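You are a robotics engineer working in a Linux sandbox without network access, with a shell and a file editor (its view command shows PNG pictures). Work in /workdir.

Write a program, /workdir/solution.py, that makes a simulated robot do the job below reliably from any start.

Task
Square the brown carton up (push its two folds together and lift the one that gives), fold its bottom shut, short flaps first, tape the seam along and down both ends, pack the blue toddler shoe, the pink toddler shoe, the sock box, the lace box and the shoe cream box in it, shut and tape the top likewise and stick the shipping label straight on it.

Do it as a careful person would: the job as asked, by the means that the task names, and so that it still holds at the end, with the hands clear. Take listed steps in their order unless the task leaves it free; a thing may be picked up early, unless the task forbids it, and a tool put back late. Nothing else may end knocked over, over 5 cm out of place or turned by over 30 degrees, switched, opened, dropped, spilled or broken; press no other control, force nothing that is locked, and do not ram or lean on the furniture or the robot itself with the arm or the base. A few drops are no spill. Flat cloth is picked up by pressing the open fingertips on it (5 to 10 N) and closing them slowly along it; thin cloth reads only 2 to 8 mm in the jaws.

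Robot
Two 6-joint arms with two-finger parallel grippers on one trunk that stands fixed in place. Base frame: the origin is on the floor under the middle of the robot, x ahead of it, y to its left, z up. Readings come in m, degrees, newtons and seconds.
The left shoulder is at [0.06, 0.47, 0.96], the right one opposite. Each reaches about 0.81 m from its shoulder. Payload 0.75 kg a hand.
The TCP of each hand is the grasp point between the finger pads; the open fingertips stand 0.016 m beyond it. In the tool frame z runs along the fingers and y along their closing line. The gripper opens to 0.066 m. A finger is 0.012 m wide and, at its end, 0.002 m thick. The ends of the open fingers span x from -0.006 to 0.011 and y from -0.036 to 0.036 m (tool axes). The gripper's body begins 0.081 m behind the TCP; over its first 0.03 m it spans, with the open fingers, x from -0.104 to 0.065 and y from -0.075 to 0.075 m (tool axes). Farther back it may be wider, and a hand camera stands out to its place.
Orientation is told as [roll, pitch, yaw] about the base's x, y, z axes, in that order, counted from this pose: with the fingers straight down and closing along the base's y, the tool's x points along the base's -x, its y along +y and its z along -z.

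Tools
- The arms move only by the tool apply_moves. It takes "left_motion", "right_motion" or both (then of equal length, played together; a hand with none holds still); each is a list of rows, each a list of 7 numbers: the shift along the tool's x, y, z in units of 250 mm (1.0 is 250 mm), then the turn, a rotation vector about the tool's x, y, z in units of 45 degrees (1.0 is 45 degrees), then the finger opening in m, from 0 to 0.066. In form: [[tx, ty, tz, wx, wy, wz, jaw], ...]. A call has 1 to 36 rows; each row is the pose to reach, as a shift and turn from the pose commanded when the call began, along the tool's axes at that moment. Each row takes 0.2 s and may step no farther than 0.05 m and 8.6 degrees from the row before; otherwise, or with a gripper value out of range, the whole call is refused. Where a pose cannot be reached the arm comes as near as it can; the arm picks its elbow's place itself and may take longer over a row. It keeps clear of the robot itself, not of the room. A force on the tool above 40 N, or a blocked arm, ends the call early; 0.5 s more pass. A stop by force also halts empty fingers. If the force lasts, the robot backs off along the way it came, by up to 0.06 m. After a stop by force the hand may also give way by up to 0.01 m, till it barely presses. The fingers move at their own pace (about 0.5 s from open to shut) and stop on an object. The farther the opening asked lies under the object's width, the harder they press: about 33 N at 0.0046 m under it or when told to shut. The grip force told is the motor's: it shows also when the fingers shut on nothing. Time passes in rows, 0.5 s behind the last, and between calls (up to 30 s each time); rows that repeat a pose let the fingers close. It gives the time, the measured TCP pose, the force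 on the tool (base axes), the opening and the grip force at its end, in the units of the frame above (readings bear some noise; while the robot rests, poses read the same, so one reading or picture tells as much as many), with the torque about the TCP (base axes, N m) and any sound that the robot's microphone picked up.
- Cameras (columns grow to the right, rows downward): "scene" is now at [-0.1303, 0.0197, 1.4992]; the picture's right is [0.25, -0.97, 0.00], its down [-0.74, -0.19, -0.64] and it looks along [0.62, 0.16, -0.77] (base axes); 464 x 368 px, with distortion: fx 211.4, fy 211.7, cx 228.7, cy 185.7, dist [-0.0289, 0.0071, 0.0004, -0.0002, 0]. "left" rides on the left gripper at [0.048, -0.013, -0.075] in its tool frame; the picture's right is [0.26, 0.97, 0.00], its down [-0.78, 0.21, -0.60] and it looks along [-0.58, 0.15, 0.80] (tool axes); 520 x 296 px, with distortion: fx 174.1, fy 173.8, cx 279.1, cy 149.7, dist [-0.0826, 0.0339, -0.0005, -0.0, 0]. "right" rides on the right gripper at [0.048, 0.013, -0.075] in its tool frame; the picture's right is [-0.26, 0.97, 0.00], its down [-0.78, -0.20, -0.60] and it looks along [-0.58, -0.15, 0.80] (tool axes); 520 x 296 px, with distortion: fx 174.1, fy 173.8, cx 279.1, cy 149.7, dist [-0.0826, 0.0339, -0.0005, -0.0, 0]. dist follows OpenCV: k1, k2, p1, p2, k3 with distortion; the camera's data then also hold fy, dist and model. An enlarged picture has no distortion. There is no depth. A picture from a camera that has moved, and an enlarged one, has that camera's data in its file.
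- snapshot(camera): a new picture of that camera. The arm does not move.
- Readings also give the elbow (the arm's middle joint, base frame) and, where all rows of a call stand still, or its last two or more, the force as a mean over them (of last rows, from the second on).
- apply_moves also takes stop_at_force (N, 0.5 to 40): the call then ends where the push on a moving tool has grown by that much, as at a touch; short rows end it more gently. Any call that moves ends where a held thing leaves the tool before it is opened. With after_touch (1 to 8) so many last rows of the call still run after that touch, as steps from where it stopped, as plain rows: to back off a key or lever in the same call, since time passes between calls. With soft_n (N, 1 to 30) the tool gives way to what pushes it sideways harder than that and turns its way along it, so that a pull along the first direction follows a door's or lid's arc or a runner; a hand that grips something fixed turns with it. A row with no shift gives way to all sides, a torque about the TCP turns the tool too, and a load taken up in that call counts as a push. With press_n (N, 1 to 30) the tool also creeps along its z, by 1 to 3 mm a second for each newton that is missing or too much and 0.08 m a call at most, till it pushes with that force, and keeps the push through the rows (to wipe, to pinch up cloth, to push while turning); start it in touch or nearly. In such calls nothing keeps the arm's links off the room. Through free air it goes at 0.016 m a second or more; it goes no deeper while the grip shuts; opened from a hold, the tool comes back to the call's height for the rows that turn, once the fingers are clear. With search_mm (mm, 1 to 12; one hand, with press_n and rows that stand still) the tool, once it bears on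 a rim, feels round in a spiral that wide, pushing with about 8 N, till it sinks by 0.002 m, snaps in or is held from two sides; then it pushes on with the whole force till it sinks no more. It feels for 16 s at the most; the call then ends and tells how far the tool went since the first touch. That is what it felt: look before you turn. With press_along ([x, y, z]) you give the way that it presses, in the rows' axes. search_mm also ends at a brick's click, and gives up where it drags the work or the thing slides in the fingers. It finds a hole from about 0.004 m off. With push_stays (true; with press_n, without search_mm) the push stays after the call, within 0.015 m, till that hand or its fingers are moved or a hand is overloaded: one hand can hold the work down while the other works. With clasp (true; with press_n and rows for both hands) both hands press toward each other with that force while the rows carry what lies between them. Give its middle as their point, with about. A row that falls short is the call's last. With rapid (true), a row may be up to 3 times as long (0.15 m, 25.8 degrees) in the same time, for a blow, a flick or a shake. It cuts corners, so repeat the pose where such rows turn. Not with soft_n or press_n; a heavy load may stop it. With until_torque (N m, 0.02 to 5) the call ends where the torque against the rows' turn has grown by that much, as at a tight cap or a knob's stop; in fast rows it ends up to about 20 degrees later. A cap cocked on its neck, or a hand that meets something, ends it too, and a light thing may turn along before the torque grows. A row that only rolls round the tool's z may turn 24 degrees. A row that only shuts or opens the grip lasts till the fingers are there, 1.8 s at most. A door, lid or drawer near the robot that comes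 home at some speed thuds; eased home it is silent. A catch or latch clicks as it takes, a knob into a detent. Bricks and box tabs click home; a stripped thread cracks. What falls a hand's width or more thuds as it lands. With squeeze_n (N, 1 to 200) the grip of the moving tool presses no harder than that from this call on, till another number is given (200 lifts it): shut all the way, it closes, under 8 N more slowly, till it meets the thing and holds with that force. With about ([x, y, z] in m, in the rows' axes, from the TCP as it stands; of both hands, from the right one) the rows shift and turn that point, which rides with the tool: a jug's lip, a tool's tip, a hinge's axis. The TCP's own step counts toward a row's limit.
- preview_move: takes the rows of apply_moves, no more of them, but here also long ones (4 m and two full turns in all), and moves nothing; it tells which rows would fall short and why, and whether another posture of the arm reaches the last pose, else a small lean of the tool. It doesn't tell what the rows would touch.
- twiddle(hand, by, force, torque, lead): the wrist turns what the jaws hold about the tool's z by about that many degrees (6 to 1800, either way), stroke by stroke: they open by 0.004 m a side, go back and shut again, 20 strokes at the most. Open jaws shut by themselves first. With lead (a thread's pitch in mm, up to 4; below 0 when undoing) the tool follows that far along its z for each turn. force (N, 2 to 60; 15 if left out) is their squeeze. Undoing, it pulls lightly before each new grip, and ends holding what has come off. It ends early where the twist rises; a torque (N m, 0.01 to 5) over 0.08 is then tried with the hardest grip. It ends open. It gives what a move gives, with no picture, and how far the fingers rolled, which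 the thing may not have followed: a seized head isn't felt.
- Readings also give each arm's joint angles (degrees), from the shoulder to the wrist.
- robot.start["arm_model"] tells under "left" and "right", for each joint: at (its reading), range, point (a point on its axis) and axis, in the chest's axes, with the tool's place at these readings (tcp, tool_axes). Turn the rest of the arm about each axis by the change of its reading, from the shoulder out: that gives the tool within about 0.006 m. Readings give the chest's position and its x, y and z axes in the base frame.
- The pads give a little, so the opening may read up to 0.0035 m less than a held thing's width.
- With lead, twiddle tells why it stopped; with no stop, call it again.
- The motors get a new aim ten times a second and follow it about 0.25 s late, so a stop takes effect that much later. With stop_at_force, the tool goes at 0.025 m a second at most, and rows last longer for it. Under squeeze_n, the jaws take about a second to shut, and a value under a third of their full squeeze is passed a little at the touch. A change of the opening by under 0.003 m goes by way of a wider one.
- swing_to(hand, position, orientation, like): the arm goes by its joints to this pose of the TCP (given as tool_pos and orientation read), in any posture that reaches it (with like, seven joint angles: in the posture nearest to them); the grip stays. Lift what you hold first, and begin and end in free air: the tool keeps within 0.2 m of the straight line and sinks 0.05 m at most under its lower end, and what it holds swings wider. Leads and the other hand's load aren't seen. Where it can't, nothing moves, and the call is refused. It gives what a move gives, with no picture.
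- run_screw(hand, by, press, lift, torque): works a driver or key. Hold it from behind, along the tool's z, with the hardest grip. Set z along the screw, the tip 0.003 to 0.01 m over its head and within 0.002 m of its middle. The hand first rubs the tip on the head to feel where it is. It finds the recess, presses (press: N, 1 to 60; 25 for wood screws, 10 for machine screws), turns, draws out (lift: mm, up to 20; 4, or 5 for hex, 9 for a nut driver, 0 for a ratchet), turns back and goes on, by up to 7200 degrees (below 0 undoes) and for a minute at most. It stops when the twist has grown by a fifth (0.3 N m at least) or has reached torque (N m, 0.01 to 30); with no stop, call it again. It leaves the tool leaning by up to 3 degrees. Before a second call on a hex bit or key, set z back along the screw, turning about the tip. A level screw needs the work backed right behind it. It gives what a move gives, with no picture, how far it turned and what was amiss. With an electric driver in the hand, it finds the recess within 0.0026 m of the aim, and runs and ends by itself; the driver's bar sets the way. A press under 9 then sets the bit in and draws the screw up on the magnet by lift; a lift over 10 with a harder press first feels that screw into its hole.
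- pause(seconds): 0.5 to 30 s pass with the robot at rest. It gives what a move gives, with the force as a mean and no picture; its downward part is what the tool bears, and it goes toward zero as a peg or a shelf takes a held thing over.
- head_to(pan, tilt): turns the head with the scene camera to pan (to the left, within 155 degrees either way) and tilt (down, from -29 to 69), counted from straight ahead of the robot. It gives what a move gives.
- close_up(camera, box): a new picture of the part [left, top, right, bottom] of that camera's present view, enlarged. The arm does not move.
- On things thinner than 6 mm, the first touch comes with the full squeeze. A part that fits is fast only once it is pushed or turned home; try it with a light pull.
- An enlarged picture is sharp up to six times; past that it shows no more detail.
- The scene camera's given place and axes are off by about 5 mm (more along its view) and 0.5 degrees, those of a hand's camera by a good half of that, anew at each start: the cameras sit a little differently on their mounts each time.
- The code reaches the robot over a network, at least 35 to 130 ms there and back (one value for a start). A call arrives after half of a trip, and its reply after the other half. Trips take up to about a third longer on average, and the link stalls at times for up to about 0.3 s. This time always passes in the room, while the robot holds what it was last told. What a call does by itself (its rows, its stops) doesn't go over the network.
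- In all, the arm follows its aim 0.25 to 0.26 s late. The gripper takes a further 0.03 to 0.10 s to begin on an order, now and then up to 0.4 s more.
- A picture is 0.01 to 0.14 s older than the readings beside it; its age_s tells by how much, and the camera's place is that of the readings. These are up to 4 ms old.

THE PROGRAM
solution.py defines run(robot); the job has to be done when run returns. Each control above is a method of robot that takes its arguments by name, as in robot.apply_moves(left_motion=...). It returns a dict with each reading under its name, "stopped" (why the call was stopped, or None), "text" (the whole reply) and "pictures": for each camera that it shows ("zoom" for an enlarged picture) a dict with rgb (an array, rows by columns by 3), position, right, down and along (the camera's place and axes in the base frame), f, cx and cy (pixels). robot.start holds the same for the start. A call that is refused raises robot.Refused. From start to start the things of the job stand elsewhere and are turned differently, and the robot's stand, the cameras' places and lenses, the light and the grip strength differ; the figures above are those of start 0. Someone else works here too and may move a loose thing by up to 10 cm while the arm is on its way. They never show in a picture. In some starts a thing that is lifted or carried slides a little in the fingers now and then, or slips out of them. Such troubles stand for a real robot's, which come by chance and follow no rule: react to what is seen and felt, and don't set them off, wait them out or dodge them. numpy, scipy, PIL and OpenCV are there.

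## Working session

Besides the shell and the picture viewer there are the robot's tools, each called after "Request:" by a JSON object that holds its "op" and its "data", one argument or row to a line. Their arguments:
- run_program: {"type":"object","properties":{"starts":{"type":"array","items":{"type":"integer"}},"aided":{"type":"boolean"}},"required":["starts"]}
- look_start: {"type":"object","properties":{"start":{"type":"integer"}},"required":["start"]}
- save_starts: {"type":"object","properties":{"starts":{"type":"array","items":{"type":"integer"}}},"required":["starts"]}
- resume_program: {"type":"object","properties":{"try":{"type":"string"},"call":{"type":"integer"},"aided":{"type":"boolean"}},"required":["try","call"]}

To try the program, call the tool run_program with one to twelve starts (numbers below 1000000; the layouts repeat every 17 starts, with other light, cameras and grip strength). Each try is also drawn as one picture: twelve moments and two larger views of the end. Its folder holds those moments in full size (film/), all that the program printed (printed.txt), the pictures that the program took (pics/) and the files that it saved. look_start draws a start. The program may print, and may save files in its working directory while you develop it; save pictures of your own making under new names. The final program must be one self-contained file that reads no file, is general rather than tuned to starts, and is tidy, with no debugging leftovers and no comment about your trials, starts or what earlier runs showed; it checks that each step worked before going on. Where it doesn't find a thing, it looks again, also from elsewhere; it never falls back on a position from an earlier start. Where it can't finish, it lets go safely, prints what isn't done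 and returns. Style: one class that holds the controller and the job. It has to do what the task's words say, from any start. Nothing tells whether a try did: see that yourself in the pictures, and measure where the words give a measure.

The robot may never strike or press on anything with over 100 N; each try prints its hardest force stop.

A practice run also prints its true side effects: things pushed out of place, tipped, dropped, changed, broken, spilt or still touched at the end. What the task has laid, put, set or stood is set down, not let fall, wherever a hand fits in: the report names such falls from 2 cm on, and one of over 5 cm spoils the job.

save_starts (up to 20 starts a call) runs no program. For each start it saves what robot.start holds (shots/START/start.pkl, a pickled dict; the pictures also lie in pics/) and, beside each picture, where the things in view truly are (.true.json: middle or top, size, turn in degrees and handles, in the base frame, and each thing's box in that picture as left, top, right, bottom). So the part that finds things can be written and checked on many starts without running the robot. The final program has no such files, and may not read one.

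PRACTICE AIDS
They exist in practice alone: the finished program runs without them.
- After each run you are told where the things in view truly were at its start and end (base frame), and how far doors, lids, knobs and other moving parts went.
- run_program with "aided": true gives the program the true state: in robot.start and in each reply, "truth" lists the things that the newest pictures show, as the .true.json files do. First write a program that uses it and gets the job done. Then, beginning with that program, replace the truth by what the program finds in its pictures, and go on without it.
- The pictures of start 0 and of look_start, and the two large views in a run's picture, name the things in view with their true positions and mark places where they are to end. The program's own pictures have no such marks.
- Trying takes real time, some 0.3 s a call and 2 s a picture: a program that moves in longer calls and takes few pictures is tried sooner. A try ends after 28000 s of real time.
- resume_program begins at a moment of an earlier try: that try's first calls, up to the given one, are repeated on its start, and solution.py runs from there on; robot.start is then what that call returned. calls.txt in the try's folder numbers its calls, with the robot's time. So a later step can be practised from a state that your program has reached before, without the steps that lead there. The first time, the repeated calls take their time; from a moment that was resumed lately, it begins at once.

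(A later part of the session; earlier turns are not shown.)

```bash
cd /workdir && sed -n 520,1000p base.py
```

```text
                      orientation=Rot.from_matrix(axes @ DOWN).as_euler("xyz", degrees=True).tolist())
            self.sent[hand] = p, axes
            self.astray.remove(hand)

    def posture(self, hand):
        """The joint angles that the hand is aimed at."""
        q = nearest(hand, *self.aim[hand][:2], self.joints(hand))
        return self.joints(hand) if q is None else q

    def swing(self, bend=0, **poses):
        """Take hands by their joints to poses in free air."""
        poses = {h: eased(h, pose) for h, pose in poses.items()}
        ends = {h: reaching(h, pose, bend) for h, pose in poses.items()}
        demand(all(q is not None for q in ends.values()), "a place is out of the arm's reach")
        for _ in range(3):
            reason = self.play({h: [(between(self.aim[h], pose, i / 8), q)
                                    for i, q in enumerate(arched(h, self.posture(h), ends[h]))] for h, pose in poses.items()})
            if not reason or self.reading["stopped"]:
                break
        demand(not reason, reason)
        for hand in sorted(self.astray & poses.keys()):
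            self.realign(hand)
        self.settle(*poses)

    def move(self, left=None, right=None, step=0.025, spin=6.0, hold=0, **options):
        """Take one or both hands along straight lines through their poses."""
        corners = {h: w if isinstance(w, list) else [w] for h, w in zip(HANDS, (left, right)) if w is not None}
        ways = {h: [(self.aim[h], self.posture(h))] for h in corners}
        for i in range(max(map(len, corners.values()))):
            legs = {h: (ways[h][-1][0], w[min(i, len(w) - 1)]) for h, w in corners.items()}
            count = max(max(np.linalg.norm(b.p - a.p) / step, angle_between(a.axes, b.axes) / spin,
                            np.linalg.norm(b.push - a.push) / 3) for a, b in legs.values())
            for h, (a, b) in legs.items():
                for t in np.linspace(0, 1, int(count) + 2)[1:]:
                    pose = eased(h, between(a, b, t))
                    q = nearest(h, pose.p, pose.axes, ways[h][-1][1])
                    demand(q is not None and margin(q) > 3, f"the {h} arm cannot follow its way")
                    ways[h].append((pose, q))
        reason = self.play({h: way + way[-1:] * hold for h, way in ways.items()}, **options)
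        demand(not reason or "stop_at_force" in options, reason)

    def play(self, ways, **options):
        """Run through lists of (pose, joint angles) together, in rows that are short enough."""
        sense = dict(self.sense)
        orders = {h: [(way[0][0], self.order(h, way[0][1], sense[h], way[0][0]), sense[h])] for h, way in ways.items()}
        if all(np.abs(self.row(h, *orders[h][0][:2])[:6]).max() < 0.025 for h in ways):
            orders = {h: [] for h in ways}
        for i in range(1, len(next(iter(ways.values())))):
            count = max(rows_needed(h, way[i - 1][1], way[i][1]) for h, way in ways.items())
            for h, way in ways.items():
                (a, qa), (b, qb) = way[i - 1:i + 1]
                for t in np.arange(1, count + 1) / count:
                    pose, sense[h] = between(a, b, t), np.clip(sense[h] + (qb - qa) / count / 0.15, -1, 1)
                    orders[h].append((pose, self.order(h, qa + t * (qb - qa), sense[h], pose), sense[h]))
        return self.send(orders, **options)

    def row(self, hand, pose, order):
        p, axes = self.sent[hand]
        turned = Rot.from_matrix(axes.T @ order[1]).as_rotvec(degrees=True)
        return np.r_[axes.T @ (order[0] - p) / 0.25, turned / 45, pose.jaw].tolist()

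    def send(self, orders, **options):
        """Give the arms their orders, passing over slight shortfalls; tell why the motion was cut short, if it was."""
        while any(orders.values()):
            rows = {h + "_motion": [self.row(h, *o[:2]) for o in orders[h][:36]] for h in orders}
            reply = self.call("apply_moves", **rows, **options)
            if reply["stopped"]:
                for h in HANDS:
                    self.aim[h], self.sent[h] = Pose(*self.measured(h), self.aim[h].jaw), self.as_read(h)
                self.astray.update(HANDS)
                return reply["stopped"]
            short = {key.split()[0]: text for key, text in reply.items() if "out of reach" in key}
            done = min((int(re.search(r"\d+", text)[0]) for text in short.values()), default=36)
            for h in orders:
                (self.aim[h], self.sent[h], self.sense[h]), orders[h] = orders[h][:done][-1], orders[h][done:]
            for h in short:
                self.astray.add(h)
                self.sent[h] = self.order(h, self.joints(h), self.sense[h], self.aim[h])
                self.aim[h] = Pose(*self.measured(h), *self.aim[h][2:])
            for h, text in short.items():
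                step = self.row(h, *orders[h][0][:2]) if orders[h] else np.zeros(6)
                if not re.search(r"short by 0\.00", text) or np.linalg.norm(step[:3]) > 0.19 or np.linalg.norm(step[3:6]) > 0.185:
                    return f"the {h} hand falls short in {text}"
        return None

    def grip(self, hand, jaw, **options):
        self.move(**{hand: self.aim[hand]._replace(jaw=jaw)}, **options)

    def shifted(self, hand, shift, **changes):
        return self.aim[hand]._replace(p=self.aim[hand].p + shift, **changes)

    def park(self, *hands):
        """Raise the hands out of the camera's view of the bench."""
        self.swing(**{h: Pose(vec(0.32, 0.4 * SIDE[h], 1.24), aimed(-15 * SIDE[h], 50)) for h in hands})

    # ---- camera ----

    def look(self, point, width, camera="scene"):
        """A close-up of a field that wide around a point, by the scene camera or that on a hand."""
        def placed(picture):
            view = as_view(picture)
            if camera == "scene":
                return remounted(view, self.mount)
            (read, read_axes), (p, axes) = self.as_read(camera), self.measured(camera)
            return view._replace(p=p + axes @ read_axes.T @ (view.p - read), axes=axes @ read_axes.T @ view.axes)

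        whole = self.scene if camera == "scene" else placed(self.call("snapshot", camera=camera)["pictures"][camera])
        size = vec(*whole.rgb.shape[1::-1])
        half = size / 2 * min(1, width * whole.f / ((point - whole.p) @ whole.axes[:, 2]) / (1.26 * size[1]))
        middle = np.clip(project(whole, point), half, size - half)
        box = np.r_[middle - half, middle + half].round().astype(int).tolist()
        view = placed(self.call("close_up", camera=camera, box=box)["pictures"]["zoom"])
        if self.bench is None:
            return view
        if camera == "scene":
            return sorted_out(view, self.bench, uncovered(view, {h: self.joints(h) for h in HANDS}))
        paleness = view.rgb.min(axis=2)
        return sorted_out(view, np.median(view.rgb[paleness >= np.percentile(paleness, 65)], axis=0) + 1, True)

    def fingertip(self, hand):
        """A close-up of the shut fingers and the pixel of their tip."""
        p, axes = self.measured(hand)
        view = self.look(p, 0.22)
        root, end = project(view, p + vec(0 * X, FINGERTIP * Z) @ axes.T)
        grey = cv2.medianBlur(view.rgb.max(axis=2), 3)
        near = cv2.circle(np.zeros_like(grey), end.astype(int), 90, 1, -1) > 0
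        finger = blobs(opened(near & (grey <= np.percentile(grey[near], [2, 75]).mean()), 5))[0]
        reach = finger @ unit(end - root)
        last = reach > reach.max() - 12
        return view, finger[last].mean(axis=0) + (reach.max() - reach[last].mean()) * unit(end - root)

    def show_fingertips(self, hand, room):
        """Show the shut fingers to the camera over plain parts of the bench, in many postures."""
        grey = cv2.GaussianBlur(np.log(room.rgb.max(axis=2) + 5.0), None, 0.8)
        plain = (np.hypot(*np.gradient(grey)) < 0.07) & (grey > np.percentile(grey, 90) - 0.45)
        clearance = cv2.distanceTransform(plain.astype(np.uint8), cv2.DIST_L2, 3)
        chance, g, sightings = np.random.default_rng(0), SIDE[hand], []
        low, high = vec(0.25, -0.2, 0.88, -30, 20, -50), vec(0.55, 0.42, 1.12, 150, 105, 50)
        for draw in low + (high - low) * chance.beta(0.5, 0.5, (20000, 6)):
            p, axes = draw[:3] * (1, g, 1), aimed(-g * draw[3], draw[4]) @ turn(Z, draw[5])
            u, v = project(room, p + axes @ FINGERTIP).astype(int)
            ground = at_height(room, vec(u, v), TABLE)
            if ground[0] > 0.66 or abs(ground[1]) > 0.6 or clearance[v, u] < 8 or unit(p - room.p) @ axes[:, 2] > 0.7:
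                continue
            q = reaching(hand, Pose(p, axes))
            if q is None or lowest(hand, q) < 0.86 or abs(q[4]) < 15 or g * (p - 0.2 * axes[:, 2])[1] > 0.48:
                continue
            try:
                self.swing(**{hand: Pose(p, axes, 0)})
                sightings.append((hand, self.joints(hand), *self.fingertip(hand)))
            except IndexError:
                continue
            if len(sightings) == 24:
                break
        self.park(hand)
        return sightings

    def calibrate(self):
        """Find how the camera is mounted and how far each joint's reading is off."""
        self.park(*HANDS)
        self.call("head_to", pan=3, tilt=50)
        self.scene = as_view(self.call("snapshot", camera="scene")["pictures"]["scene"])
        room = self.look(vec(0.4, 0, TABLE), 9)
        sightings = [s for hand in HANDS for s in self.show_fingertips(hand, room)]

        def unpack(x):
            return x[:6], {"left": np.r_[x[6:11], 0], "right": np.r_[x[11:16], 0]}, FINGERTIP + x[16:] / 1000

        def misses(x):
            mount, offset, fingertip = unpack(x)
            errors = [x / np.r_[5, 5, 8, [0.5] * 3, [1.5, 1, 1, 3, 3] * 2, [2] * 3]]
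            for hand, q, view, pixel in sightings:
                p, axes, _ = forward(hand, q + offset[hand])
                seen = project(remounted(view, mount), p + axes @ fingertip)
                errors.append((seen - pixel) * 1000 * np.linalg.norm(p - view.p) / view.f)
            return np.concatenate(errors)

        rough = least_squares(misses, np.zeros(19), loss="soft_l1")
        self.mount, self.offset, _ = unpack(least_squares(misses, rough.x, loss="cauchy", f_scale=2).x)
        self.scene, self.bench = remounted(self.scene, self.mount), bench_colour(room)
        self.aim = {h: Pose(*self.measured(h), self.aim[h].jaw) for h in HANDS}

    # ---- finding ----

    def outlooks(self, name):
        """Ways to look for a thing: where it was last, at its part of the bench, and from the hands above that."""
        (near, right), (far, left) = THINGS[name].area
        idle = [h for h in HANDS if not self.aim[h].push.any()]
        if name in self.places:
            yield self.places[name].p, THINGS[name].field + 0.2, "scene"
            self.park(*idle)
        for width in (0.8, 0.5):
            for y in np.linspace(right + width / 3, left - width / 3, int(2 * (left - right) / width) + 1):
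                yield vec((near + far) / 2, y, TABLE), width, "scene"
        for y in np.clip(np.linspace(right, left, 5)[[2, 1, 3]], -0.5, 0.45):
            hand = HANDS[int(y < 0)]
            if hand in idle:
                self.swing(**{hand: Pose(vec(0.3, y, 1.06), aimed(0, 110), 0.066)})
                yield vec(0.3, y, TABLE), 9, hand
                self.park(hand)

    def find(self, name):
        thing = THINGS[name]
        for point, width, camera in self.outlooks(name):
            place = search(self.look(point, width, camera), thing, thing.area)
            if place:
                middle = within(place, *thing.parts[-1].corners.mean(axis=0)) if thing.field > 0.5 else place.p
                view = self.look(middle, thing.field, camera)
                place = search(view, thing, middle[:2] + thing.field * vec([-0.3], [0.3]))
                if place and convincing(view, thing.parts, place):
                    if camera in HANDS:
                        self.park(camera)
                    self.places[name] = place
                    return place
        raise RuntimeError(f"the {name} is nowhere to be seen")

    def find_tube(self):
        """The left fold of the lying carton, and by how much it is racked."""
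        last = self.places["flat carton"]
        view = self.look(within(last, 0, -0.17, 0.06), 0.75)

        def model(x):
            return carton(True, x[3], [0] * 4), lying(nudged(last, x), x[3])

        x = fit(view, model, [vec(0, y, 0, rack) for y in (-50, 0, 50) for rack in (-85, -60, -40, -10)])
        demand(convincing(view, *model(x)), "the carton is not where it was laid")
        self.places["flat carton"] = nudged(last, x)
        return nudged(last, x), x[3]

    def find_box(self, *foldings):
        """Look where the standing carton has got to; its upper flaps should be folded in about one of these ways."""
        last, legs = self.box, self.box.p[2] > 0.9
        view = self.look(last.p - 0.04 * Z, 0.6)

        def attempt(folded):
            def model(x):
                return carton(legs, (-2 if legs else 2) + x[3] / 2, 2 * x[4:] + folded), nudged(last, x)

            guesses = [np.r_[shift, np.zeros(5)] for shift in block(*[[-50, 0, 50]] * 3)]
            x = fit(view, model, guesses, np.r_[0, 0, 0, 1 + np.mean(folded), np.ones(4)])
            return *model(x), 2 * x[4:] + folded

        parts, place, flaps = max(map(attempt, foldings), key=lambda a: (tally(view, *a[:2]) * worth(a[0])).sum())
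        agreeing, against = likeness(view, parts, place)
        demand(agreeing > 0.4 and against < 0.15, "the carton does not stand as it should")
        self.box, self.flaps = place, flaps
        return place

    def approach(self, hand, name, go_to):
        """Bring a hand up to a thing by go_to(place), again if it has been moved meanwhile; tell where it lies."""
        unmoved = False
        for _ in range(4):
            last, thing = self.places[name], THINGS[name]
            go_to(last)
            self.settle(hand)
            view = self.look(last.p, thing.field, hand)
            place = follow(view, thing.parts, last)
            self.note_glance(name, view, place)
            if convincing(view, thing.parts, place, 0.25) and close(place, last, 0.015, 9):
                return partway(last, place, 0.5)
            if unmoved:
                return last
            self.move(**{hand: self.shifted(hand, 0.1 * Z)})
            self.park(hand)
            unmoved = close(self.find(name), last, 0.01, 6)
        raise RuntimeError(f"the {name} does not stay in place")

    # ---- goods ----

    def clearance(self, points, name):
        """How far points keep off the deck and off all goods on the bench but one."""
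        return min([np.maximum(points[:, 0] - DECK[0], points[:, 2] - DECK[1]).min() - 0.012] +
                   [gap(points, place, body) for other, place in self.places.items() if other != name
                    for body in THINGS[other].bodies])

    def holding(self, name, place, hold, up=0, jaw=None):
        """The right hand's pose on a good, for a hold of (heading, pitch, roll) in the good's axes."""
        point = vec(-0.02, 0, 0.018) if name.endswith("shoe") else vec(-0.008 * cs(hold[0])[0], 0, 0.008)
        point[2] += up + 0.025 * abs(cs(hold[2])[1])
        return tip(within(place, *point), place.axes @ turn(X, hold[2]) @ aimed(*hold[:2]), jaw)

    def awkwardness(self, name, place, hold):
        """How far a hold is from the one that suits packing, with a surcharge for a tight fit; inf out of reach."""
        pose = self.holding(name, place, hold)
        low, high = (reaching("right", self.holding(name, place, hold, up)) for up in (0, 0.14))
        if low is None or high is None or np.abs(low - high).max() > 60 or min(margin(low), margin(high), low[4]) < 9:
            return np.inf
        tight = max(0, 0.008 - self.clearance(pose.p + HAND @ pose.axes.T, name))
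        return abs(hold[1] - (92 if name.endswith("shoe") else 70)) + 1.3 * abs(hold[2]) + 2500 * tight

    def best_hold(self, name, place):
        holds = product((0, 180), range(50, 125, 10), range(-30, 31, 10))
        cost, hold = min((self.awkwardness(name, place, h) + name.endswith("shoe") * h[0] / 7, h) for h in holds)
        demand(cost < np.inf, f"the {name} is out of reach")
        return cost, hold

    def pick(self, name):
        def go_to(place):
            hold = self.best_hold(name, place)[1]
            self.swing(right=self.holding(name, place, hold, 0.14, 0.066))
            self.move(right=self.holding(name, place, hold, 0.085))

        place = self.approach("right", name, go_to)
        hold = self.best_hold(name, self.places[name])[1]
        self.move(right=self.holding(name, place, hold), step=0.012)
        self.grip("right", 0)
        demand(0.015 < self.width("right") < 0.064, f"the {name} is not in the fingers")
        self.carrying = ("right",)
        self.move(right=self.holding(name, place, hold, 0.13), step=0.015)
        demand(self.width("right") > 0.015, f"the {name} has slipped from the fingers")
        return hold

    def work_room(self):
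        """The blocks of bench that the carton and the hands need before the goods are packed."""
        flats = [partway(self.places["flat carton"], self.opening_place(), t) for t in (0, 0.5, 1)]
        needs = block([-0.15, 0.15], [-0.44, 0.3], [-1, 1]), block([-0.09, 0.09], [-0.55, 0], [-1, 1])
        return [*product(flats, needs), (self.racking_place(), block([-0.16, 0.16], [-0.29, 0.3], [-1, 1])),
                (PACKING, block([-0.11, 0.11], [-0.15, 0.15], [-1, 1])),
                (PACKING, block([-0.05, 0.05], [-0.25, 0], [-0.06, 1]))]

    def free_place(self, name, hold):
        """A bare place on the bench, out of the way, where a good can be set down and taken again."""
        view, body, rooms = self.look(vec(0.42, -0.3, TABLE), 0.9), GOODS[name].bodies[0], self.work_room()
        bare = among("bench white")[view.kinds].astype(np.uint8)
        for other in GOODS.keys() & self.places.keys():
            outline = np.vstack([footprint(self.places[other], b, 0.012) + z * Z for b in GOODS[other].bodies for z in b[:2, 2]])
            cv2.fillConvexPoly(bare, cv2.convexHull(project(view, outline).astype(np.int32)), 1)
        bare, choices = np.pad(~opened(bare == 0, 7), (0, 1)), []
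        for x, y, yaw in np.random.default_rng(0).uniform((0.26, -0.55, -180), (0.6, 0, 180), (4000, 3)):
            place = Place(vec(x, y, TABLE), turn(Z, yaw))
            rim = footprint(place, body, 0.015)
            u, v = np.clip(project(view, rim), -1, view.kinds.shape[::-1]).astype(int).T
            if bare[v, u].all() and rim[:, 0].max() < 0.64 and intrusion(name, place, rooms) < -0.012:
                room = min(0.05, self.clearance(footprint(place, body) + 0.02 * Z, name))
                again = (hold[0] * name.endswith("box"), 90 if name.endswith("shoe") else 70, 0)
                cost = self.awkwardness(name, place, (*hold[:2], 0)) + self.awkwardness(name, place, again)
                choices.append((cost + 300 * (room < 0.015) - 400 * room - 60 * np.linalg.norm(place.p - PACKING.p), place))
        cost, place = min(choices, key=lambda choice: choice[0], default=(np.inf, None))
        demand(cost < np.inf, f"there is no room for the {name}")
        return place

    def put_aside(self, name):
        goal = self.free_place(name, self.best_hold(name, self.places[name])[1])
        hold = (*self.pick(name)[:2], 0)
        self.swing(right=self.holding(name, goal, hold, 0.13))
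        self.move(right=self.holding(name, goal, hold, 0.002), step=0.012)
        self.grip("right", 0.066)
        self.carrying = ()
        self.move(right=self.holding(name, goal, hold, 0.13))
        self.places[name] = goal
        self.park("right")

    def make_room(self):
        self.gun_spot = self.gun_spot or self.find("tape gun")
        for _ in range(9):
            self.find("flat carton")
            crowding = [name for name in GOODS if intrusion(name, self.find(name), self.work_room()) > 0]
            if not crowding:
                return
            self.put_aside(min(crowding, key=lambda name: self.best_hold(name, self.places[name])[0] - 30 * name.endswith("shoe")))
        raise RuntimeError("the goods are still in the way")

    def pack(self, name, roll):
        """Lay a shoe heel first at the near end, or a box at the far end, with the hand rolled toward one side."""
        if name not in self.places:
            return
        for other in list(GOODS)[list(GOODS).index(name):]:
            self.find(other)
        is_shoe = name.endswith("shoe")
        cost, hold = self.best_hold(name, self.places[name])
        if cost > 25 or is_shoe and hold[0]:
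            self.put_aside(name)
            self.find(name)
        hold = self.pick(name)
        self.swing(right=tip(vec(0.38, -0.28, 1.0), aimed(30, 85)))
        box = self.find_box(0)
        y, pitch = (-0.066, np.clip(hold[1], 88, 100)) if is_shoe else (0.072, 67)

        def inside(roll, up, inward=0, aside=0):
            axes, (c, s) = turn(Y, -roll) @ aimed(90, pitch), np.abs(cs(roll))
            z = up - 0.107 + (0.018 * c + 0.027 * s if is_shoe else 0.008 * c + 0.024 * s)
            return tip(within(box, 0.098 * axes[0, 2] + np.sign(roll) * aside, y - np.sign(y) * inward, z), box.axes @ axes)

        self.move(right=inside(roll, 0.215, 0.026))
        self.settle("right")
        del self.places[name]
        for aside in (0, 0.006, -0.006):
            self.move(right=inside(roll, 0.057, 0.009, aside), step=0.014)
            self.move(right=inside(roll, 0, 0, aside), step=0.005)
            self.note(f"in {self.measured('right')[0][2] - self.aim['right'].p[2]:.3f}")
            if self.measured("right")[0][2] - self.aim["right"].p[2] < 0.015:
                break
        if abs(roll) < 10:
            self.move(right=inside(-6, 0.002), step=0.005)
        self.grip("right", min(0.066, self.width("right") + 0.012))
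        self.carrying = ()
        self.move(right=inside(roll, 0.215, 0.026), step=0.015)
        self.park("right")
        self.note_goods()

    # ---- carton ----
    # A standing carton's place is the middle of its shut top; y runs along the seam, away from the right arm.

    def racking_place(self):
        """Where the left fold is to lie while the carton is squared, clear of the tape gun."""
        return Place(vec(0.39, np.clip(self.gun_spot.p[1] - 0.26, 0.1, 0.22), TABLE), np.eye(3))

    def opening_place(self):
        """The nearest place of the flat carton at which the soft arms can push its folds together hard enough."""
        def give(hand, pose):
            q = reaching(hand, pose)
            return np.inf if q is None else np.linalg.norm(forward(hand, q + lag(hand, q, 0, pose))[0] - pose.p)

        fold = self.places["flat carton"]
        best = Place(vec(0.335, within(fold, 0, -0.1, 0)[1] + 0.1, TABLE), np.eye(3))
        places = (partway(fold, best, t) for t in np.linspace(0, 1, 21))
        return next((p for p in places if max(give(*hold) for hold in self.on_folds(p, 0, 30).items()) < 0.054), best)

    def on_folds(self, fold, angle, force=0, out=0, up=0):
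        """The fingertips on both folds, with the short walls raised by an angle; past square the left fold is lifted."""
        (c, s), tilt, pitch = cs(angle), turn(X, max(0, angle - 93) / 2), min(80, 128 - angle)
        left = tilt @ (0, 0.264 + out, self.floor["left"] + 0.01 * cs(pitch)[0])
        right = tilt @ (0, -0.169 * c - out, self.floor["right"] + 0.0015 + 0.162 * s)
        edge = vec(np.clip(0.3 - within(fold, 0, -0.427, 0)[0], 0, 0.028), -0.258, up)
        return {"left": tip(within(fold, *edge + left), fold.axes @ tilt @ aimed(-90, pitch), 0.044,
                            force * fold.axes @ (0, -0.85, -0.17)),
                "right": tip(within(fold, *edge + right), fold.axes @ aimed(90, 60), 0.044,
                             force * fold.axes @ unit(left - right + 0.03 * max(0, 1 - angle / 30) * Z))}

    def square_up(self):
        """Push the folds together, lift the right one and go well past square, since the board springs back."""
        def go(*way, **options):
            self.move(**together([self.on_folds(*w) for w in way]), **options)
            self.note("folds")

        self.park(*HANDS)
        goal, start = self.racking_place(), 0
        with suppress(RuntimeError):
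            start = 90 + self.find_tube()[1]
        if start < 10:
            self.make_room()
            start = 0
        fold = self.places["flat carton"]
        self.swing(**self.on_folds(fold, start, 0, 0.014, 0.12))
        self.move(**self.on_folds(fold, start, 0, 0.014, 0.03))
        self.settle(*HANDS)
        if not start:
            seen = follow(self.look(within(fold, 0, -0.21, 0), 0.7), FLAT, fold)
            demand(close(seen, fold, 0.025, 8), "the carton has been moved")
            self.move(**self.on_folds(fold, 0, 0, 0.014, -0.006), step=0.005, hold=2)
            self.floor = {h: self.tip_of(h)[2] - TABLE for h in HANDS}
            self.note(f"floor {np.round(list(self.floor.values()), 4)} seen {np.round(seen.p - fold.p, 3)}")
        go((fold, start, 0, 0.014, 0.008), (fold, start, 0, 0.008), (fold, start), step=0.006)
        go((fold, start, 5), step=0.006)
        if not start:
            lay, fold = fold, self.opening_place()
            go(*[(partway(lay, fold, t), 0, 9) for t in np.linspace(0, 1, 5)], step=0.01)
            self.places["flat carton"] = fold
        opening = ((0, 0, 14), (0, 5, 24), (0, 13, 30), (0, 22, 26), (0.1, 32, 16), (0.2, 42, 9))
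        go((fold, start, 7), *[(partway(fold, goal, t), a, force) for t, a, force in opening if a >= start], step=0.006)
        angle = max(start, 42)
        go(*[(partway(fold, goal, t), angle, 7) for t in (0.4, 0.7, 1)], step=0.012)
        self.places["flat carton"] = goal
        go(*[(goal, a, 6) for a in np.linspace(angle, 93, 4)], step=0.012)
        go(*[(goal, a, 6) for a in (102, 111, 120)], step=0.012)
        go((goal, 130, 6), (goal, 137, 7), step=0.012)
        self.call("pause", seconds=15)
        go((goal, 125, 2), (goal, 110, 1), (goal, 93), step=0.012)
        go((goal, 85, 0, 0.004), (goal, 85, 0, 0.04, 0.03), (goal, 80, 0, 0.07, 0.2), step=0.015)
        demand(self.find_tube()[1] > -13, "the carton is not square")

    def stand_up(self):
        """Pinch the bottom's short flaps and stand the carton on its other end."""
        if self.box:
            return
        fold, rack = self.find_tube()
        start, goal = lying(fold, rack), Place(vec(0.345, 0.03, UPENDED.p[2]), turn(Z, -8))

        def pinch(t, jaw, out=0, up=0):
            place, (c, s) = partway(start, goal, t), cs(90 * t)
            place.p[2] = TABLE + 0.0885 * c + 0.198 * s + up
```

```bash
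cd /workdir && sed -n 1000,1453p base.py
```

```text
            place.p[2] = TABLE + 0.0885 * c + 0.198 * s + up
            return {h: tip(within(place, 0.045, 0.127 * g + 0.045 * cs(rack)[1], 0.05 + out),
                           place.axes @ aimed(0, 112), jaw) for h, g in SIDE.items()}

        self.swing(**pinch(0, 0.06, 0.05, 0.13))
        self.move(**together([pinch(0, 0.06, 0.05), pinch(0, 0.06)]), step=0.015)
        self.move(**pinch(0, 0))
        self.note("pinch")
        demand(min(map(self.width, HANDS)) > 0.001, "a flap is not in the fingers")
        way = [pinch(t, 0, up=0.02) for t in np.linspace(0, 1, 10)]
        self.carrying = HANDS
        self.move(**together(way[:7]), step=0.02, spin=5)
        self.box = goal
        self.move(**together(way[7:]), step=0.02, spin=5)
        self.move(**pinch(1, 0, up=-0.003), step=0.006)
        self.note("stood")
        self.carrying = ()
        self.move(**pinch(1, 0.05))
        self.move(**pinch(1, 0.05, 0.06))

    def slide(self, goal):
        """Draw the open carton to another place by its upright short flaps."""
        def pinch(place, up, jaw):
            return {h: tip(within(place, 0, 0.131 * g, 0.048 + up), place.axes @ turn(X, -8 * g) @ DOWN, jaw)
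                    for h, g in SIDE.items()}

        for _ in range(3):
            self.park(*HANDS)
            box = self.find_box(0)
            if close(box, goal, 0.015, 4.5):
                return
            self.swing(**pinch(box, 0.07, 0.05))
            for way in ([(box, 0, 0.05)], [(box, 0, 0)], [(partway(box, goal, i / 6), 0.003, 0) for i in range(7)],
                        [(goal, 0, 0.04)], [(goal, 0.07, 0.04)]):
                self.move(**together([pinch(*w) for w in way]), step=0.014)
            self.box = goal
        raise RuntimeError("the carton does not follow the hands")

    def turn_over(self):
        """Clasp the carton by its ends, roll it upright in the air and set it down for packing."""
        if self.box.p[2] < 0.9:
            return
        box = self.find_box(90)
        start, goal = Place(box.p - 0.068 * Z, box.axes), Place(PACKING.p - 0.047 * Z, PACKING.axes)
        aloft = Place(vec(0.365, 0.08, 1.0), UPENDED.axes)

        def clasp(place, roll, pitch, force=0, out=0, up=0):
            right = place.axes @ aimed(90, pitch) @ turn(Z, roll)
            left = place.axes @ aimed(-72, pitch) @ turn(Z, 270 - roll)
            return {"right": Pose(within(place, 0, -0.13 - out, up) - right @ FINGERTIP, right, 0.066, force * place.axes[:, 1]),
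                    "left": Pose(within(place, 0, 0.131 + out, up) - left @ FINGERTIP, left, 0, -force * place.axes[:, 1])}

        ready = clasp(start, 180, 36, 0, 0.04, 0.11)
        self.swing(left=ready["left"])
        self.swing(right=ready["right"], bend=-1)
        self.move(**clasp(start, 180, 36, 0, 0.02))
        self.move(**together([clasp(start, 180, 36), clasp(start, 180, 36, 11)]), step=0.005)
        self.move(**clasp(start, 180, 30, 11, up=0.05), step=0.015)
        self.move(**clasp(aloft, 180, 0, 11), step=0.015)
        self.note(f"apart {np.linalg.norm(self.tip_of('left') - self.tip_of('right')):.3f}")
        demand(np.linalg.norm(self.tip_of("left") - self.tip_of("right")) > 0.235, "the carton is not between the hands")
        self.carrying = HANDS
        self.move(**together([clasp(aloft, r, 0, 11) for r in range(150, -1, -30)]), step=0.015)
        self.box = PACKING
        self.note("rolled")
        self.move(**together([clasp(goal, 0, 30, 11, up=0.05), clasp(goal, 0, 34, 11)]), step=0.012)
        self.note("down")
        self.carrying = ()
        self.move(**together([clasp(goal, 0, 34), clasp(goal, 0, 34, 0, 0.012, 0.03), clasp(goal, 0, 34, 0, 0.05, 0.2)]), step=0.012)

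    # ---- flaps ----

    def on_short_flap(self, box, out, x, angle, reach, force=0, up=0):
        """A point on the flap of the end that faces out, folded by an angle, and the push on it there."""
        c, s = cs(angle)
        normal = c * out + s * Z
        point = 0.127 * out + vec(x, 0, up - 0.0053) + reach * (c * Z - s * out) + 0.003 * normal
        return within(box, *point), -force * box.axes @ normal

    def on_short_flaps(self, box, *fold):
        touches = {h: self.on_short_flap(box, g * Y, 0.009 * (1 - g), *fold) for h, g in SIDE.items()}
        return {h: tip(point, box.axes @ aimed(-90 * SIDE[h], 50) @ turn(Z, -90), 0, push) for h, (point, push) in touches.items()}

    def astride_corner(self, box, roll, *fold):
        """The left hand with one finger on the far short flap and the other outside the left long flap."""
        point, push = self.on_short_flap(box, Y, -0.055, *fold)
        axes = box.axes @ aimed(-92, 33) @ turn(Z, -roll)
        return Pose(point - axes @ (0.004, 0.036, 0.016), axes, 0.066, push + np.clip(roll / 7 - 7, 0, 5) * box.axes[:, 0])

    def on_long_flap(self, hand, x, z, inward=0, down=0):
        g = SIDE[hand]
        return tip(within(self.box, -g * x, 0.066 + 0.008 * g, z), self.box.axes @ aimed(52 - 78 * g, 40), 0,
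                   self.box.axes @ (g * inward, 0, -down))

    def fold_long_flaps(self, *hands):
        def on_flaps(*touch):
            return {h: self.on_long_flap(h, *touch) for h in hands}

        way = ((0.09, 0.07), (0.08, 0.07, 4), (0.04, 0.054, 4, 2), (0.026, 0.03, 2, 6), (0.027, 0, 0, 16))
        self.swing(**on_flaps(0.125, 0.13))
        self.move(**on_flaps(0.125, 0.07))
        self.move(**together([on_flaps(*w) for w in way]), step=0.008)
        self.note(f"long {[round(self.tip_of(h)[2] - self.box.p[2], 3) for h in hands]}")
        demand(max(self.tip_of(h)[2] for h in hands) < self.box.p[2] + 0.025, "a long flap does not go down")

    def fold_all_flaps(self):
        box = self.box
        arc = ((0, 0.058, 0), (30, 0.058, 2), (60, 0.05, 4), (80, 0.045, 5), (104, 0.04, 6))
        clear = self.on_short_flaps(box, 90, 0.01, 0, 0.12)
        self.swing(**self.on_short_flaps(box, -20, 0.06, 0, 0.06))
        self.move(**self.on_short_flaps(box, -20, 0.06))
        self.move(**together([self.on_short_flaps(box, *a) for a in arc]), step=0.008)
        self.note("shorts")
        self.move(clear["left"])
        self.swing(left=self.astride_corner(box, 35, 30, 0.03, 0, 0.09))
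        self.move(self.astride_corner(box, 35, 30, 0.03))
        self.move([self.astride_corner(box, 35, *a) for a in ((55, 0.03, 2), (80, 0.029, 6), (100, 0.028, 17))], step=0.008)
        self.note("astride")
        self.move([self.astride_corner(box, roll, 100, 0.028, 20) for roll in (50, 65, 80, 95, 108)])
        self.note("rolled")
        self.move(right=clear["right"])
        box = self.find_box((95, 0, 90, 50))
        self.fold_long_flaps("right")
        self.move([self.astride_corner(box, roll, 90, *w) for roll, *w in ((85, 0.028, 4), (65, 0.028, 0, 0.006), (65, -0.05, 0, 0.04))],
                  step=0.012)
        self.move(self.shifted("left", 0.09 * Z))
        self.note("out")
        self.find_box((90, 90, 90, 30))
        self.fold_long_flaps("left")

    def shut(self):
        """Fold the flaps that are not yet down, the short ones first, and leave the right hand astride the seam."""
        self.park(*HANDS)
        self.find_box(0, (50, 0, 50, 0), (80, 35, 80, 35), 90)
        if self.flaps[1::2].min() > 20:
            self.fold_long_flaps(*HANDS)
        else:
            self.fold_all_flaps()
        axes = self.aim["right"].axes
        self.move(right=[self.shifted("right", jaw / 2 * axes[:, 1], jaw=jaw, push=-8 * Z) for jaw in np.linspace(0, 0.066, 9)])
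        self.move(right=self.shifted("right", 0, push=-21 * Z))
        self.move([self.on_long_flap("left", x, z) for x, z in ((0.035, 0.02), (0.1, 0.12))])
        self.note("held")

    # ---- tape ----

    def gun_tilted(self, gun, angle, back, up=0, borne=0.7):
        """The left hand's pose with the gun's handle raised by an angle over its nose on the bench."""
        axes, (c, s) = gun.axes @ turn(Y, angle), cs(angle)
        grip = within(gun, *GUN_GRIP) + (0.2 * s + 0.019 * (c - 1) + up) * Z - back * gun.axes[:, 0]
        tool = axes @ self.held.axes.T
        return Pose(grip + axes @ (GUN_ROLLER - GUN_GRIP) - tool @ self.held.p, tool, 0, borne * GUN_WEIGHT)

    def gun_at(self, y, z, lean, push=(0, 0), x=0, yaw=0, cant=15):
        """The left hand's pose that puts the roller there, with the gun leaning along the seam.

        The gun is canted so that a push swivels its handle against the hand's body, where it cannot give way."""
        gun = self.box.axes @ turn(Z, yaw) @ turn(X, -lean) @ turn(Y, -cant) @ np.column_stack([-Z, -Y, -X])
        axes = gun @ self.held.axes.T
        push = self.box.axes @ (0, *push)
        return eased("left", Pose(within(self.box, x, y, z) - axes @ self.held.p, axes, 0, push + GUN_WEIGHT,
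                                  np.cross(axes @ self.held.p, push + 1.5 * Z)), self.held.p)

    def roller(self):
        """Where the roller has got to, in the carton's axes."""
        return (within(Place(*self.measured("left")), *self.held.p) - self.box.p) @ self.box.axes

    def find_roller(self):
        """Look how the gun sits in the fingers."""
        self.settle("left")
        p, axes = self.measured("left")
        pivot, last = p + axes @ within(self.held, *GUN_GRIP - GUN_ROLLER), axes @ self.held.axes
        view = self.look(pivot - last @ GUN_GRIP, 0.42)

        def model(x):
            turned = last @ Rot.from_rotvec(x[3:] / 2, degrees=True).as_matrix()
            return GUN, Place(pivot + last @ x[:3] / 1000 - turned @ GUN_GRIP, turned)

        x = fit(view, model, [vec(0, 0, 0, 0, a, 0) for a in (-30, 0, 30)], vec(2, 20, 6, 2, 0.3, 2))
        demand(convincing(view, *model(x)), "the tape gun is not in the fingers")
        gun = model(x * (1, 0, 1, 0, 1, 0))[1]
        self.held = Place(axes.T @ (within(gun, *GUN_ROLLER) - p), axes.T @ gun.axes)

    def grip_gun(self, slant):
        def over(gun, up):
            return Pose(within(gun, *GUN_GRIP) + up * Z, gun.axes @ slant, 0.054)

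        def go_to(gun):
            self.swing(left=over(gun, 0.22))
            self.move(over(gun, 0.05))

        gun = self.approach("left", "tape gun", go_to)
        self.move(over(gun, 0), step=0.01)
        self.grip("left", 0)
        demand(0.018 < self.width("left") < 0.027, "the tape gun's handle is not in the fingers")
        self.gun_home, self.places["tape gun"] = self.gun_home or gun, gun
        return gun

    def slide_gun(self, goal):
        """Draw the gun over the bench to a place, unless it lies there."""
        for _ in range(3):
            self.park("left")
            gun = self.find("tape gun")
            if close(gun, goal, 0.025, 7):
                return
            gun = self.grip_gun(DOWN)
            places = [partway(gun, goal, t) for t in (0.33, 0.67, 1)]
            self.move([Pose(within(place, *GUN_GRIP), place.axes @ DOWN) for place in places], step=0.012, spin=4)
            self.places["tape gun"] = goal
            self.grip("left", 0.054)
            self.move(self.shifted("left", 0.15 * Z))
        raise RuntimeError("the tape gun does not follow the hand")

    def fetch_gun(self):
        """Take the gun backhanded; for that its nose has to point well to the left of the arm."""
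        x, y, _ = self.gun_spot.p - SHOULDER["left"]
        self.slide_gun(Place(self.gun_spot.p, turn(Z, np.degrees(np.arctan2(y, x)) + 22)))
        gun = self.grip_gun(GUN_SLANT)
        self.held = Place(GUN_SLANT.T @ (GUN_ROLLER - GUN_GRIP), GUN_SLANT.T)
        way = ((15, 0.01), (30, 0.02), (45, 0.03), (58, 0.04), (70, 0.047), (70, 0.047, 0.05))
        self.move([self.gun_tilted(gun, *w) for w in way], step=0.015)

    def seat_gun(self):
        """Press the roller's rim on the carton, so that the handle lies against the hand, and look where it is then."""
        self.roll(GUN_READY, step=0.025)
        self.find_roller()
        self.find_box(90)
        self.roll((0.165, 0.05, 45, (0, 0), 0, 0, 10), step=0.025)
        for z, push in ((0.05, 0), (0.02, 10), (0.02, 10), (0.05, 0)):
            self.roll((0.1, z, 40, (0, -push), -0.02, 0, 25), step=0.015)
        self.roll((0.165, 0.035, 28), step=0.025)
        self.find_roller()

    def lay_gun_down(self):
        gun = self.places["tape gun"]
        self.move(self.shifted("left", max(0, 0.07 - self.roller()[2]) * Z, push=GUN_WEIGHT, twist=0 * X))
        self.roll(GUN_READY, step=0.025)
        self.find_roller()
        self.move(self.gun_tilted(gun, 70, 0.047, 0.05, 1))
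        way = ((62, 0.03, 0.02), (62, 0.03, 0.004), (50, 0.07, 0.004), (38, 0.1, 0.004), (25, 0.1, 0.004), (12, 0, 0.004), (0, 0, 0, 0))
        self.move([self.gun_tilted(gun, *w) for w in way], step=0.015)
        self.grip("left", 0.054)
        self.held = None
        self.move(left=self.shifted("left", 0.25 * Z))

    def roll(self, *way, step=0.007):
        """Take the roller along a way; tell what was heard."""
        before = len(self.heard)
        self.move([self.gun_at(*w) for w in way], step=step, spin=4 if step < 0.01 else 6)
        return self.heard[before:]

    def tape_near_end(self):
        """Roll up the near end and over its edge, harder or farther to a side till tape is heard to unroll all the way."""
        def up_to(z, push, out=0):
            heard = self.roll((-0.141 - out, z, -12, (push, 0), x, -14, 2), step=0.025 if out else 0.007)
            self.note_push(push)
            return "rip" in heard

        for push, x in ((8, -0.005), (9, -0.005), (9, -0.018), (9, 0.008), (11, -0.005), (11, -0.028), (11, 0.02)):
            self.roll((-0.11, 0.045, -12), (-0.165, 0.04, -12, (0, 0), x, -14, 2), step=0.025)
            up_to(-0.053, 0, 0.013)
            if up_to(-0.05, push) | up_to(-0.032, push) and up_to(-0.012, push) | up_to(0.006, push):
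                edge = ((-0.138, 0.04, 0), (-0.112, 0.036, 0), (-0.112, 0.024, 0), (-0.112, 0.016, 8.5), (-0.112, 0.036, 0))
                if "snap" not in self.roll(*[(y, z, -15, (0, -force), x / 2) for y, z, force in edge]):
                    return x / 2
        raise RuntimeError("the tape does not stick")

    def press_on(self, way, push, x):
        """Roll through (y, z, lean), seeking the seam to both sides where no tape unrolls; tell where it was found."""
        back = np.r_[-0.008 * unit(push), 0]
        heard = self.roll((*way[0] + 2 * back, (0, 0), x), (*way[0] + back, (0, 0), x), (*way[0], push, x))
        for point in way[1:]:
            demand("snap" not in heard, "the tape has parted")
            heard = self.roll((*point, push, x))
            for aside in (0, 0.012, -0.024, 0.036, -0.048):
                if "rip" not in heard:
                    heard += self.roll((*point + back, (0, 0), x), (*point + back, (0, 0), x + aside),
                                       (*point, 1.2 * vec(*push), x + aside))
                    x += aside
                    self.note(f"seek {x:.3f}", self.box)
            demand("rip" in heard, "the tape has left the seam")
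        self.note("end", self.box)
        return x

    def lay_strip(self):
        """Tape up the near end, along the seam and down the far end, and cut the tape off there."""
        self.roll(GUN_READY, (0.08, 0.07, -15, (0, 0), -0.08, 0, 2), (-0.11, 0.07, -15, (0, 0), -0.08, 0, 2), step=0.025)
        x = self.press_on([vec(-0.098, 0.016, -15), vec(-0.068, 0.016, -17)], (0, -8.5), self.tape_near_end())
        aside = tip(within(self.box, 0.062, 0, 0.02), self.box.axes @ aimed(140, 40), 0)
        self.move(right=[self.shifted("right", 0.02 * Z, push=0 * Z), aside, aside._replace(p=aside.p - 0.02 * Z, push=-19 * Z)])
        x = self.press_on(np.linspace((-0.07, 0.016, 0), (0.12, 0.016, 22), 6), (0, -8.5), x)
        self.roll((0.128, 0.028, 22, (0, 0), x), (0.163, 0.025, 25))
        self.find_roller()
        self.roll((0.165, 0.015, 60), (0.162, -0.005, 88), step=0.012)
        self.note("over", self.box)
        before = len(self.heard)
        x = self.press_on([vec(0.144, -0.013, 91), vec(0.144, -0.053, 91)], (-5.5, 0), 0.009)
        self.roll((0.144, -0.051, 45, (-4.5, 0), x), (0.146, -0.047, 30, (-4.5, 0), x), step=0.012)
        self.note("cut", self.box)
        self.roll((0.17, -0.045, 30), (0.18, 0.07, 25), step=0.025)
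        demand("snap" in self.heard[before:], "the tape is not cut off")

    def check_strip(self):
        """Look at the seam from above, and at both ends from the hands."""
        self.park(*HANDS)
        box = self.find_box(90)
        marks = [redness(self.look(box.p, 0.4), box, block([0], np.linspace(-0.11, 0.11, 12), [0]))]
        self.swing(**{h: tip(within(box, 0, 0.22 * g, 0.03), box.axes @ aimed(-90 * g, 68), 0.066) for h, g in SIDE.items()})
        for hand, g in SIDE.items():
            view = self.look(within(box, 0, 0.128 * g, -0.04), 0.2, hand)
            marks.append(redness(view, box, block([0], [0.128 * g], [-0.02, -0.03, -0.04])))
        self.park(*HANDS)
        self.note(f"strip {[(100 * m).round() for m in marks]}")
        demand(np.concatenate(marks).min() > 0.05, "the strip of tape has a gap")

    def seal(self):
        self.shut()
        self.fetch_gun()
        self.seat_gun()
        self.lay_strip()
        self.move(right=self.shifted("right", 0.1 * Z, push=0 * Z))
        self.lay_gun_down()
        self.check_strip()

    # ---- label ----

    def draw_aside(self):
        """Press on the taped carton and draw it away from the label's feeder."""
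        def on_top(place, up, force=0):
            return tip(place.p + up * Z, place.axes @ aimed(90, 55), 0.066, -force * Z)

        for _ in range(3):
            self.park(*HANDS)
            box = self.find_box(90)
            if close(box, LABELLING, 0.025, 15):
                return
            self.swing(right=on_top(box, 0.08))
            self.move(right=[on_top(box, 0.004), on_top(box, 0.004, 14), on_top(LABELLING, 0.004, 14), on_top(LABELLING, 0.06)],
                      step=0.012)
            self.box = LABELLING
        raise RuntimeError("the carton does not follow the hand")

    def label_spot(self):
        """The label's place: along the middle of the nearer long flap."""
        return Place(within(self.box, -0.0435, 0, 0), self.box.axes @ turn(Z, -90))

    def dab(self, label, x, y, up, force=0):
        return tip(within(label, x, y, up), self.box.axes @ aimed(100, 50), 0, -force * Z)

    def stick_label(self):
        """Pinch the label's free end, peel it off, lay its far end on the carton and hold that down while letting go."""
        def pinch(place, x, z, pitch, jaw=0):
            return tip(within(place, x, 0, z), place.axes @ aimed(0, pitch) @ turn(Z, -90), jaw)

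        def go_to(label):
            self.swing(left=pinch(label, -0.08, 0.14, 10, 0.03), bend=-1)
            self.move(pinch(label, -0.08, 0, 30, 0.03))

        def in_hand(x):
            return drooping(14, 19 + x[3]), nudged(Place(spot.p + 0.075 * Z, spot.axes), x)

        self.find("label")
        self.find_box(90)
        label, spot = self.approach("left", "label", go_to), self.label_spot()
        self.move(pinch(label, -0.044, 0.002, 30, 0.03), step=0.008)
        self.grip("left", 0)
        self.move([pinch(label, -0.06, 0.02, 30), pinch(label, -0.1, 0.05, 25), pinch(label, -0.14, 0.15, 10)], step=0.01)
        self.move([pinch(spot, -0.15, 0.12, 10), pinch(spot, -0.045, 0.1, 10), pinch(spot, -0.044, 0.072, 14)])
        self.settle("left")
        view = self.look(spot.p + 0.05 * Z, 0.3)
        off = fit(view, in_hand, [np.zeros(4)])
        self.note_label(view, spot, in_hand(off)[1])
        demand(convincing(view, *in_hand(off), 0.3), "the label is not in the fingers")
        over = nudged(spot, off.clip(-3, 3) - off)
        self.move([pinch(over, -0.044, 0.07, 14), pinch(over, -0.042, 0.03, 28), pinch(over, -0.042, 0.015, 35)], step=0.008)
        self.swing(right=self.dab(spot, 0.035, 0, 0.1))
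        self.move(right=[self.dab(spot, 0.035, 0, 0.01), self.dab(spot, 0.035, 0, 0.004, 8)], step=0.012)
        self.grip("left", 0.014)
        self.move([pinch(over, -0.08, 0.018, 35, 0.014), pinch(over, -0.14, 0.08, 35, 0.014)], step=0.008)
        self.move(right=self.dab(spot, 0.035, 0, 0.04))

    def press_label(self):
        """Dab the label down all over, since rubbing would drag the carton along."""
        self.park("left")
        spot = self.label_spot()
        self.swing(right=self.dab(spot, 0.045, 0, 0.05))
        for y, x in product((0, -0.026, 0.026), (0.045, 0.015, -0.015, -0.045)):
            self.move(right=[self.dab(spot, x, y, *touch) for touch in ((0.025,), (0.004,), (0.004, 8))], step=0.012)
            self.move(right=self.dab(spot, x, y, 0.025))
        self.park("right")
        view = self.look(spot.p, 0.3)
        seen = follow(view, LABEL, spot)
        self.note_label(view, spot, seen)
        demand(convincing(view, LABEL, seen, 0.3) and close(seen, spot, 0.03, 10), "the label does not lie straight on the top")

    # ---- the job ----

    def let_go(self):
        """After a mishap, set down what the hands hold and take them out of the way."""
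        def lower():
            room = min(lowest(h, self.joints(h)) for h in self.carrying) - TABLE
            self.move(**{h: self.shifted(h, -room * Z) for h in self.carrying}, stop_at_force=20)

        def release(up):
            self.move(**{h: self.shifted(h, up * Z, jaw=min(0.066, self.width(h) + 0.015), push=0 * X) for h in free})

        if self.width("left") < 0.015:
            self.held = None
        free = HANDS[1:] if self.held else HANDS
        laden = len(self.carrying) == 2 or self.carrying and self.width("right") > 0.015
        actions = [lower] * bool(laden) + [lambda: release(0), lambda: release(0.13), lambda: self.park(*free)]
        for action in actions + [self.lay_gun_down] * bool(self.held) + [lambda: self.park(*HANDS)]:
            with suppress(RuntimeError, self.robot.Refused):
                action()
        self.carrying = ()

    def steps(self):
        """What is to be done, in order: (words, method, arguments)."""
        return [("check the cameras and arms", self.calibrate),
                ("make room on the bench", self.make_room),
                ("square the carton up", self.square_up),
                ("stand it on end", self.stand_up),
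                ("set it ready for taping", self.slide, UPENDED),
                ("shut and tape its bottom", self.seal),
                ("turn it upright", self.turn_over),
                ("set it ready for packing", self.slide, PACKING),
                *[(f"pack the {name}", self.pack, name, roll) for name, roll in zip(GOODS, (22, -22, -30, 4, 30))],
                ("set the carton ready for taping", self.slide, CLOSING),
                ("shut and tape its top", self.seal),
                ("put the tape gun back", lambda: self.slide_gun(self.gun_home)),
                ("draw the carton aside", self.draw_aside),
                ("stick the label on", self.stick_label),
                ("press the label down", self.press_label)]

    def attempt(self, words, method, *arguments):
        """Try a step a few times; tell whether it worked."""
        for _ in range(4):
            try:
                method(*arguments)
                return True
            except (RuntimeError, self.robot.Refused) as trouble:
                print(f"Could not {words}: {trouble}")
                self.let_go()
        return False

    def run(self):
        steps = self.steps()
        while steps and self.attempt(*steps[0]):
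            del steps[0]
        print("Not done: " + ", ".join(step[0] for step in steps) if steps else "The carton is packed, taped and labelled.")


def run(robot):
    Packer(robot).run()
```

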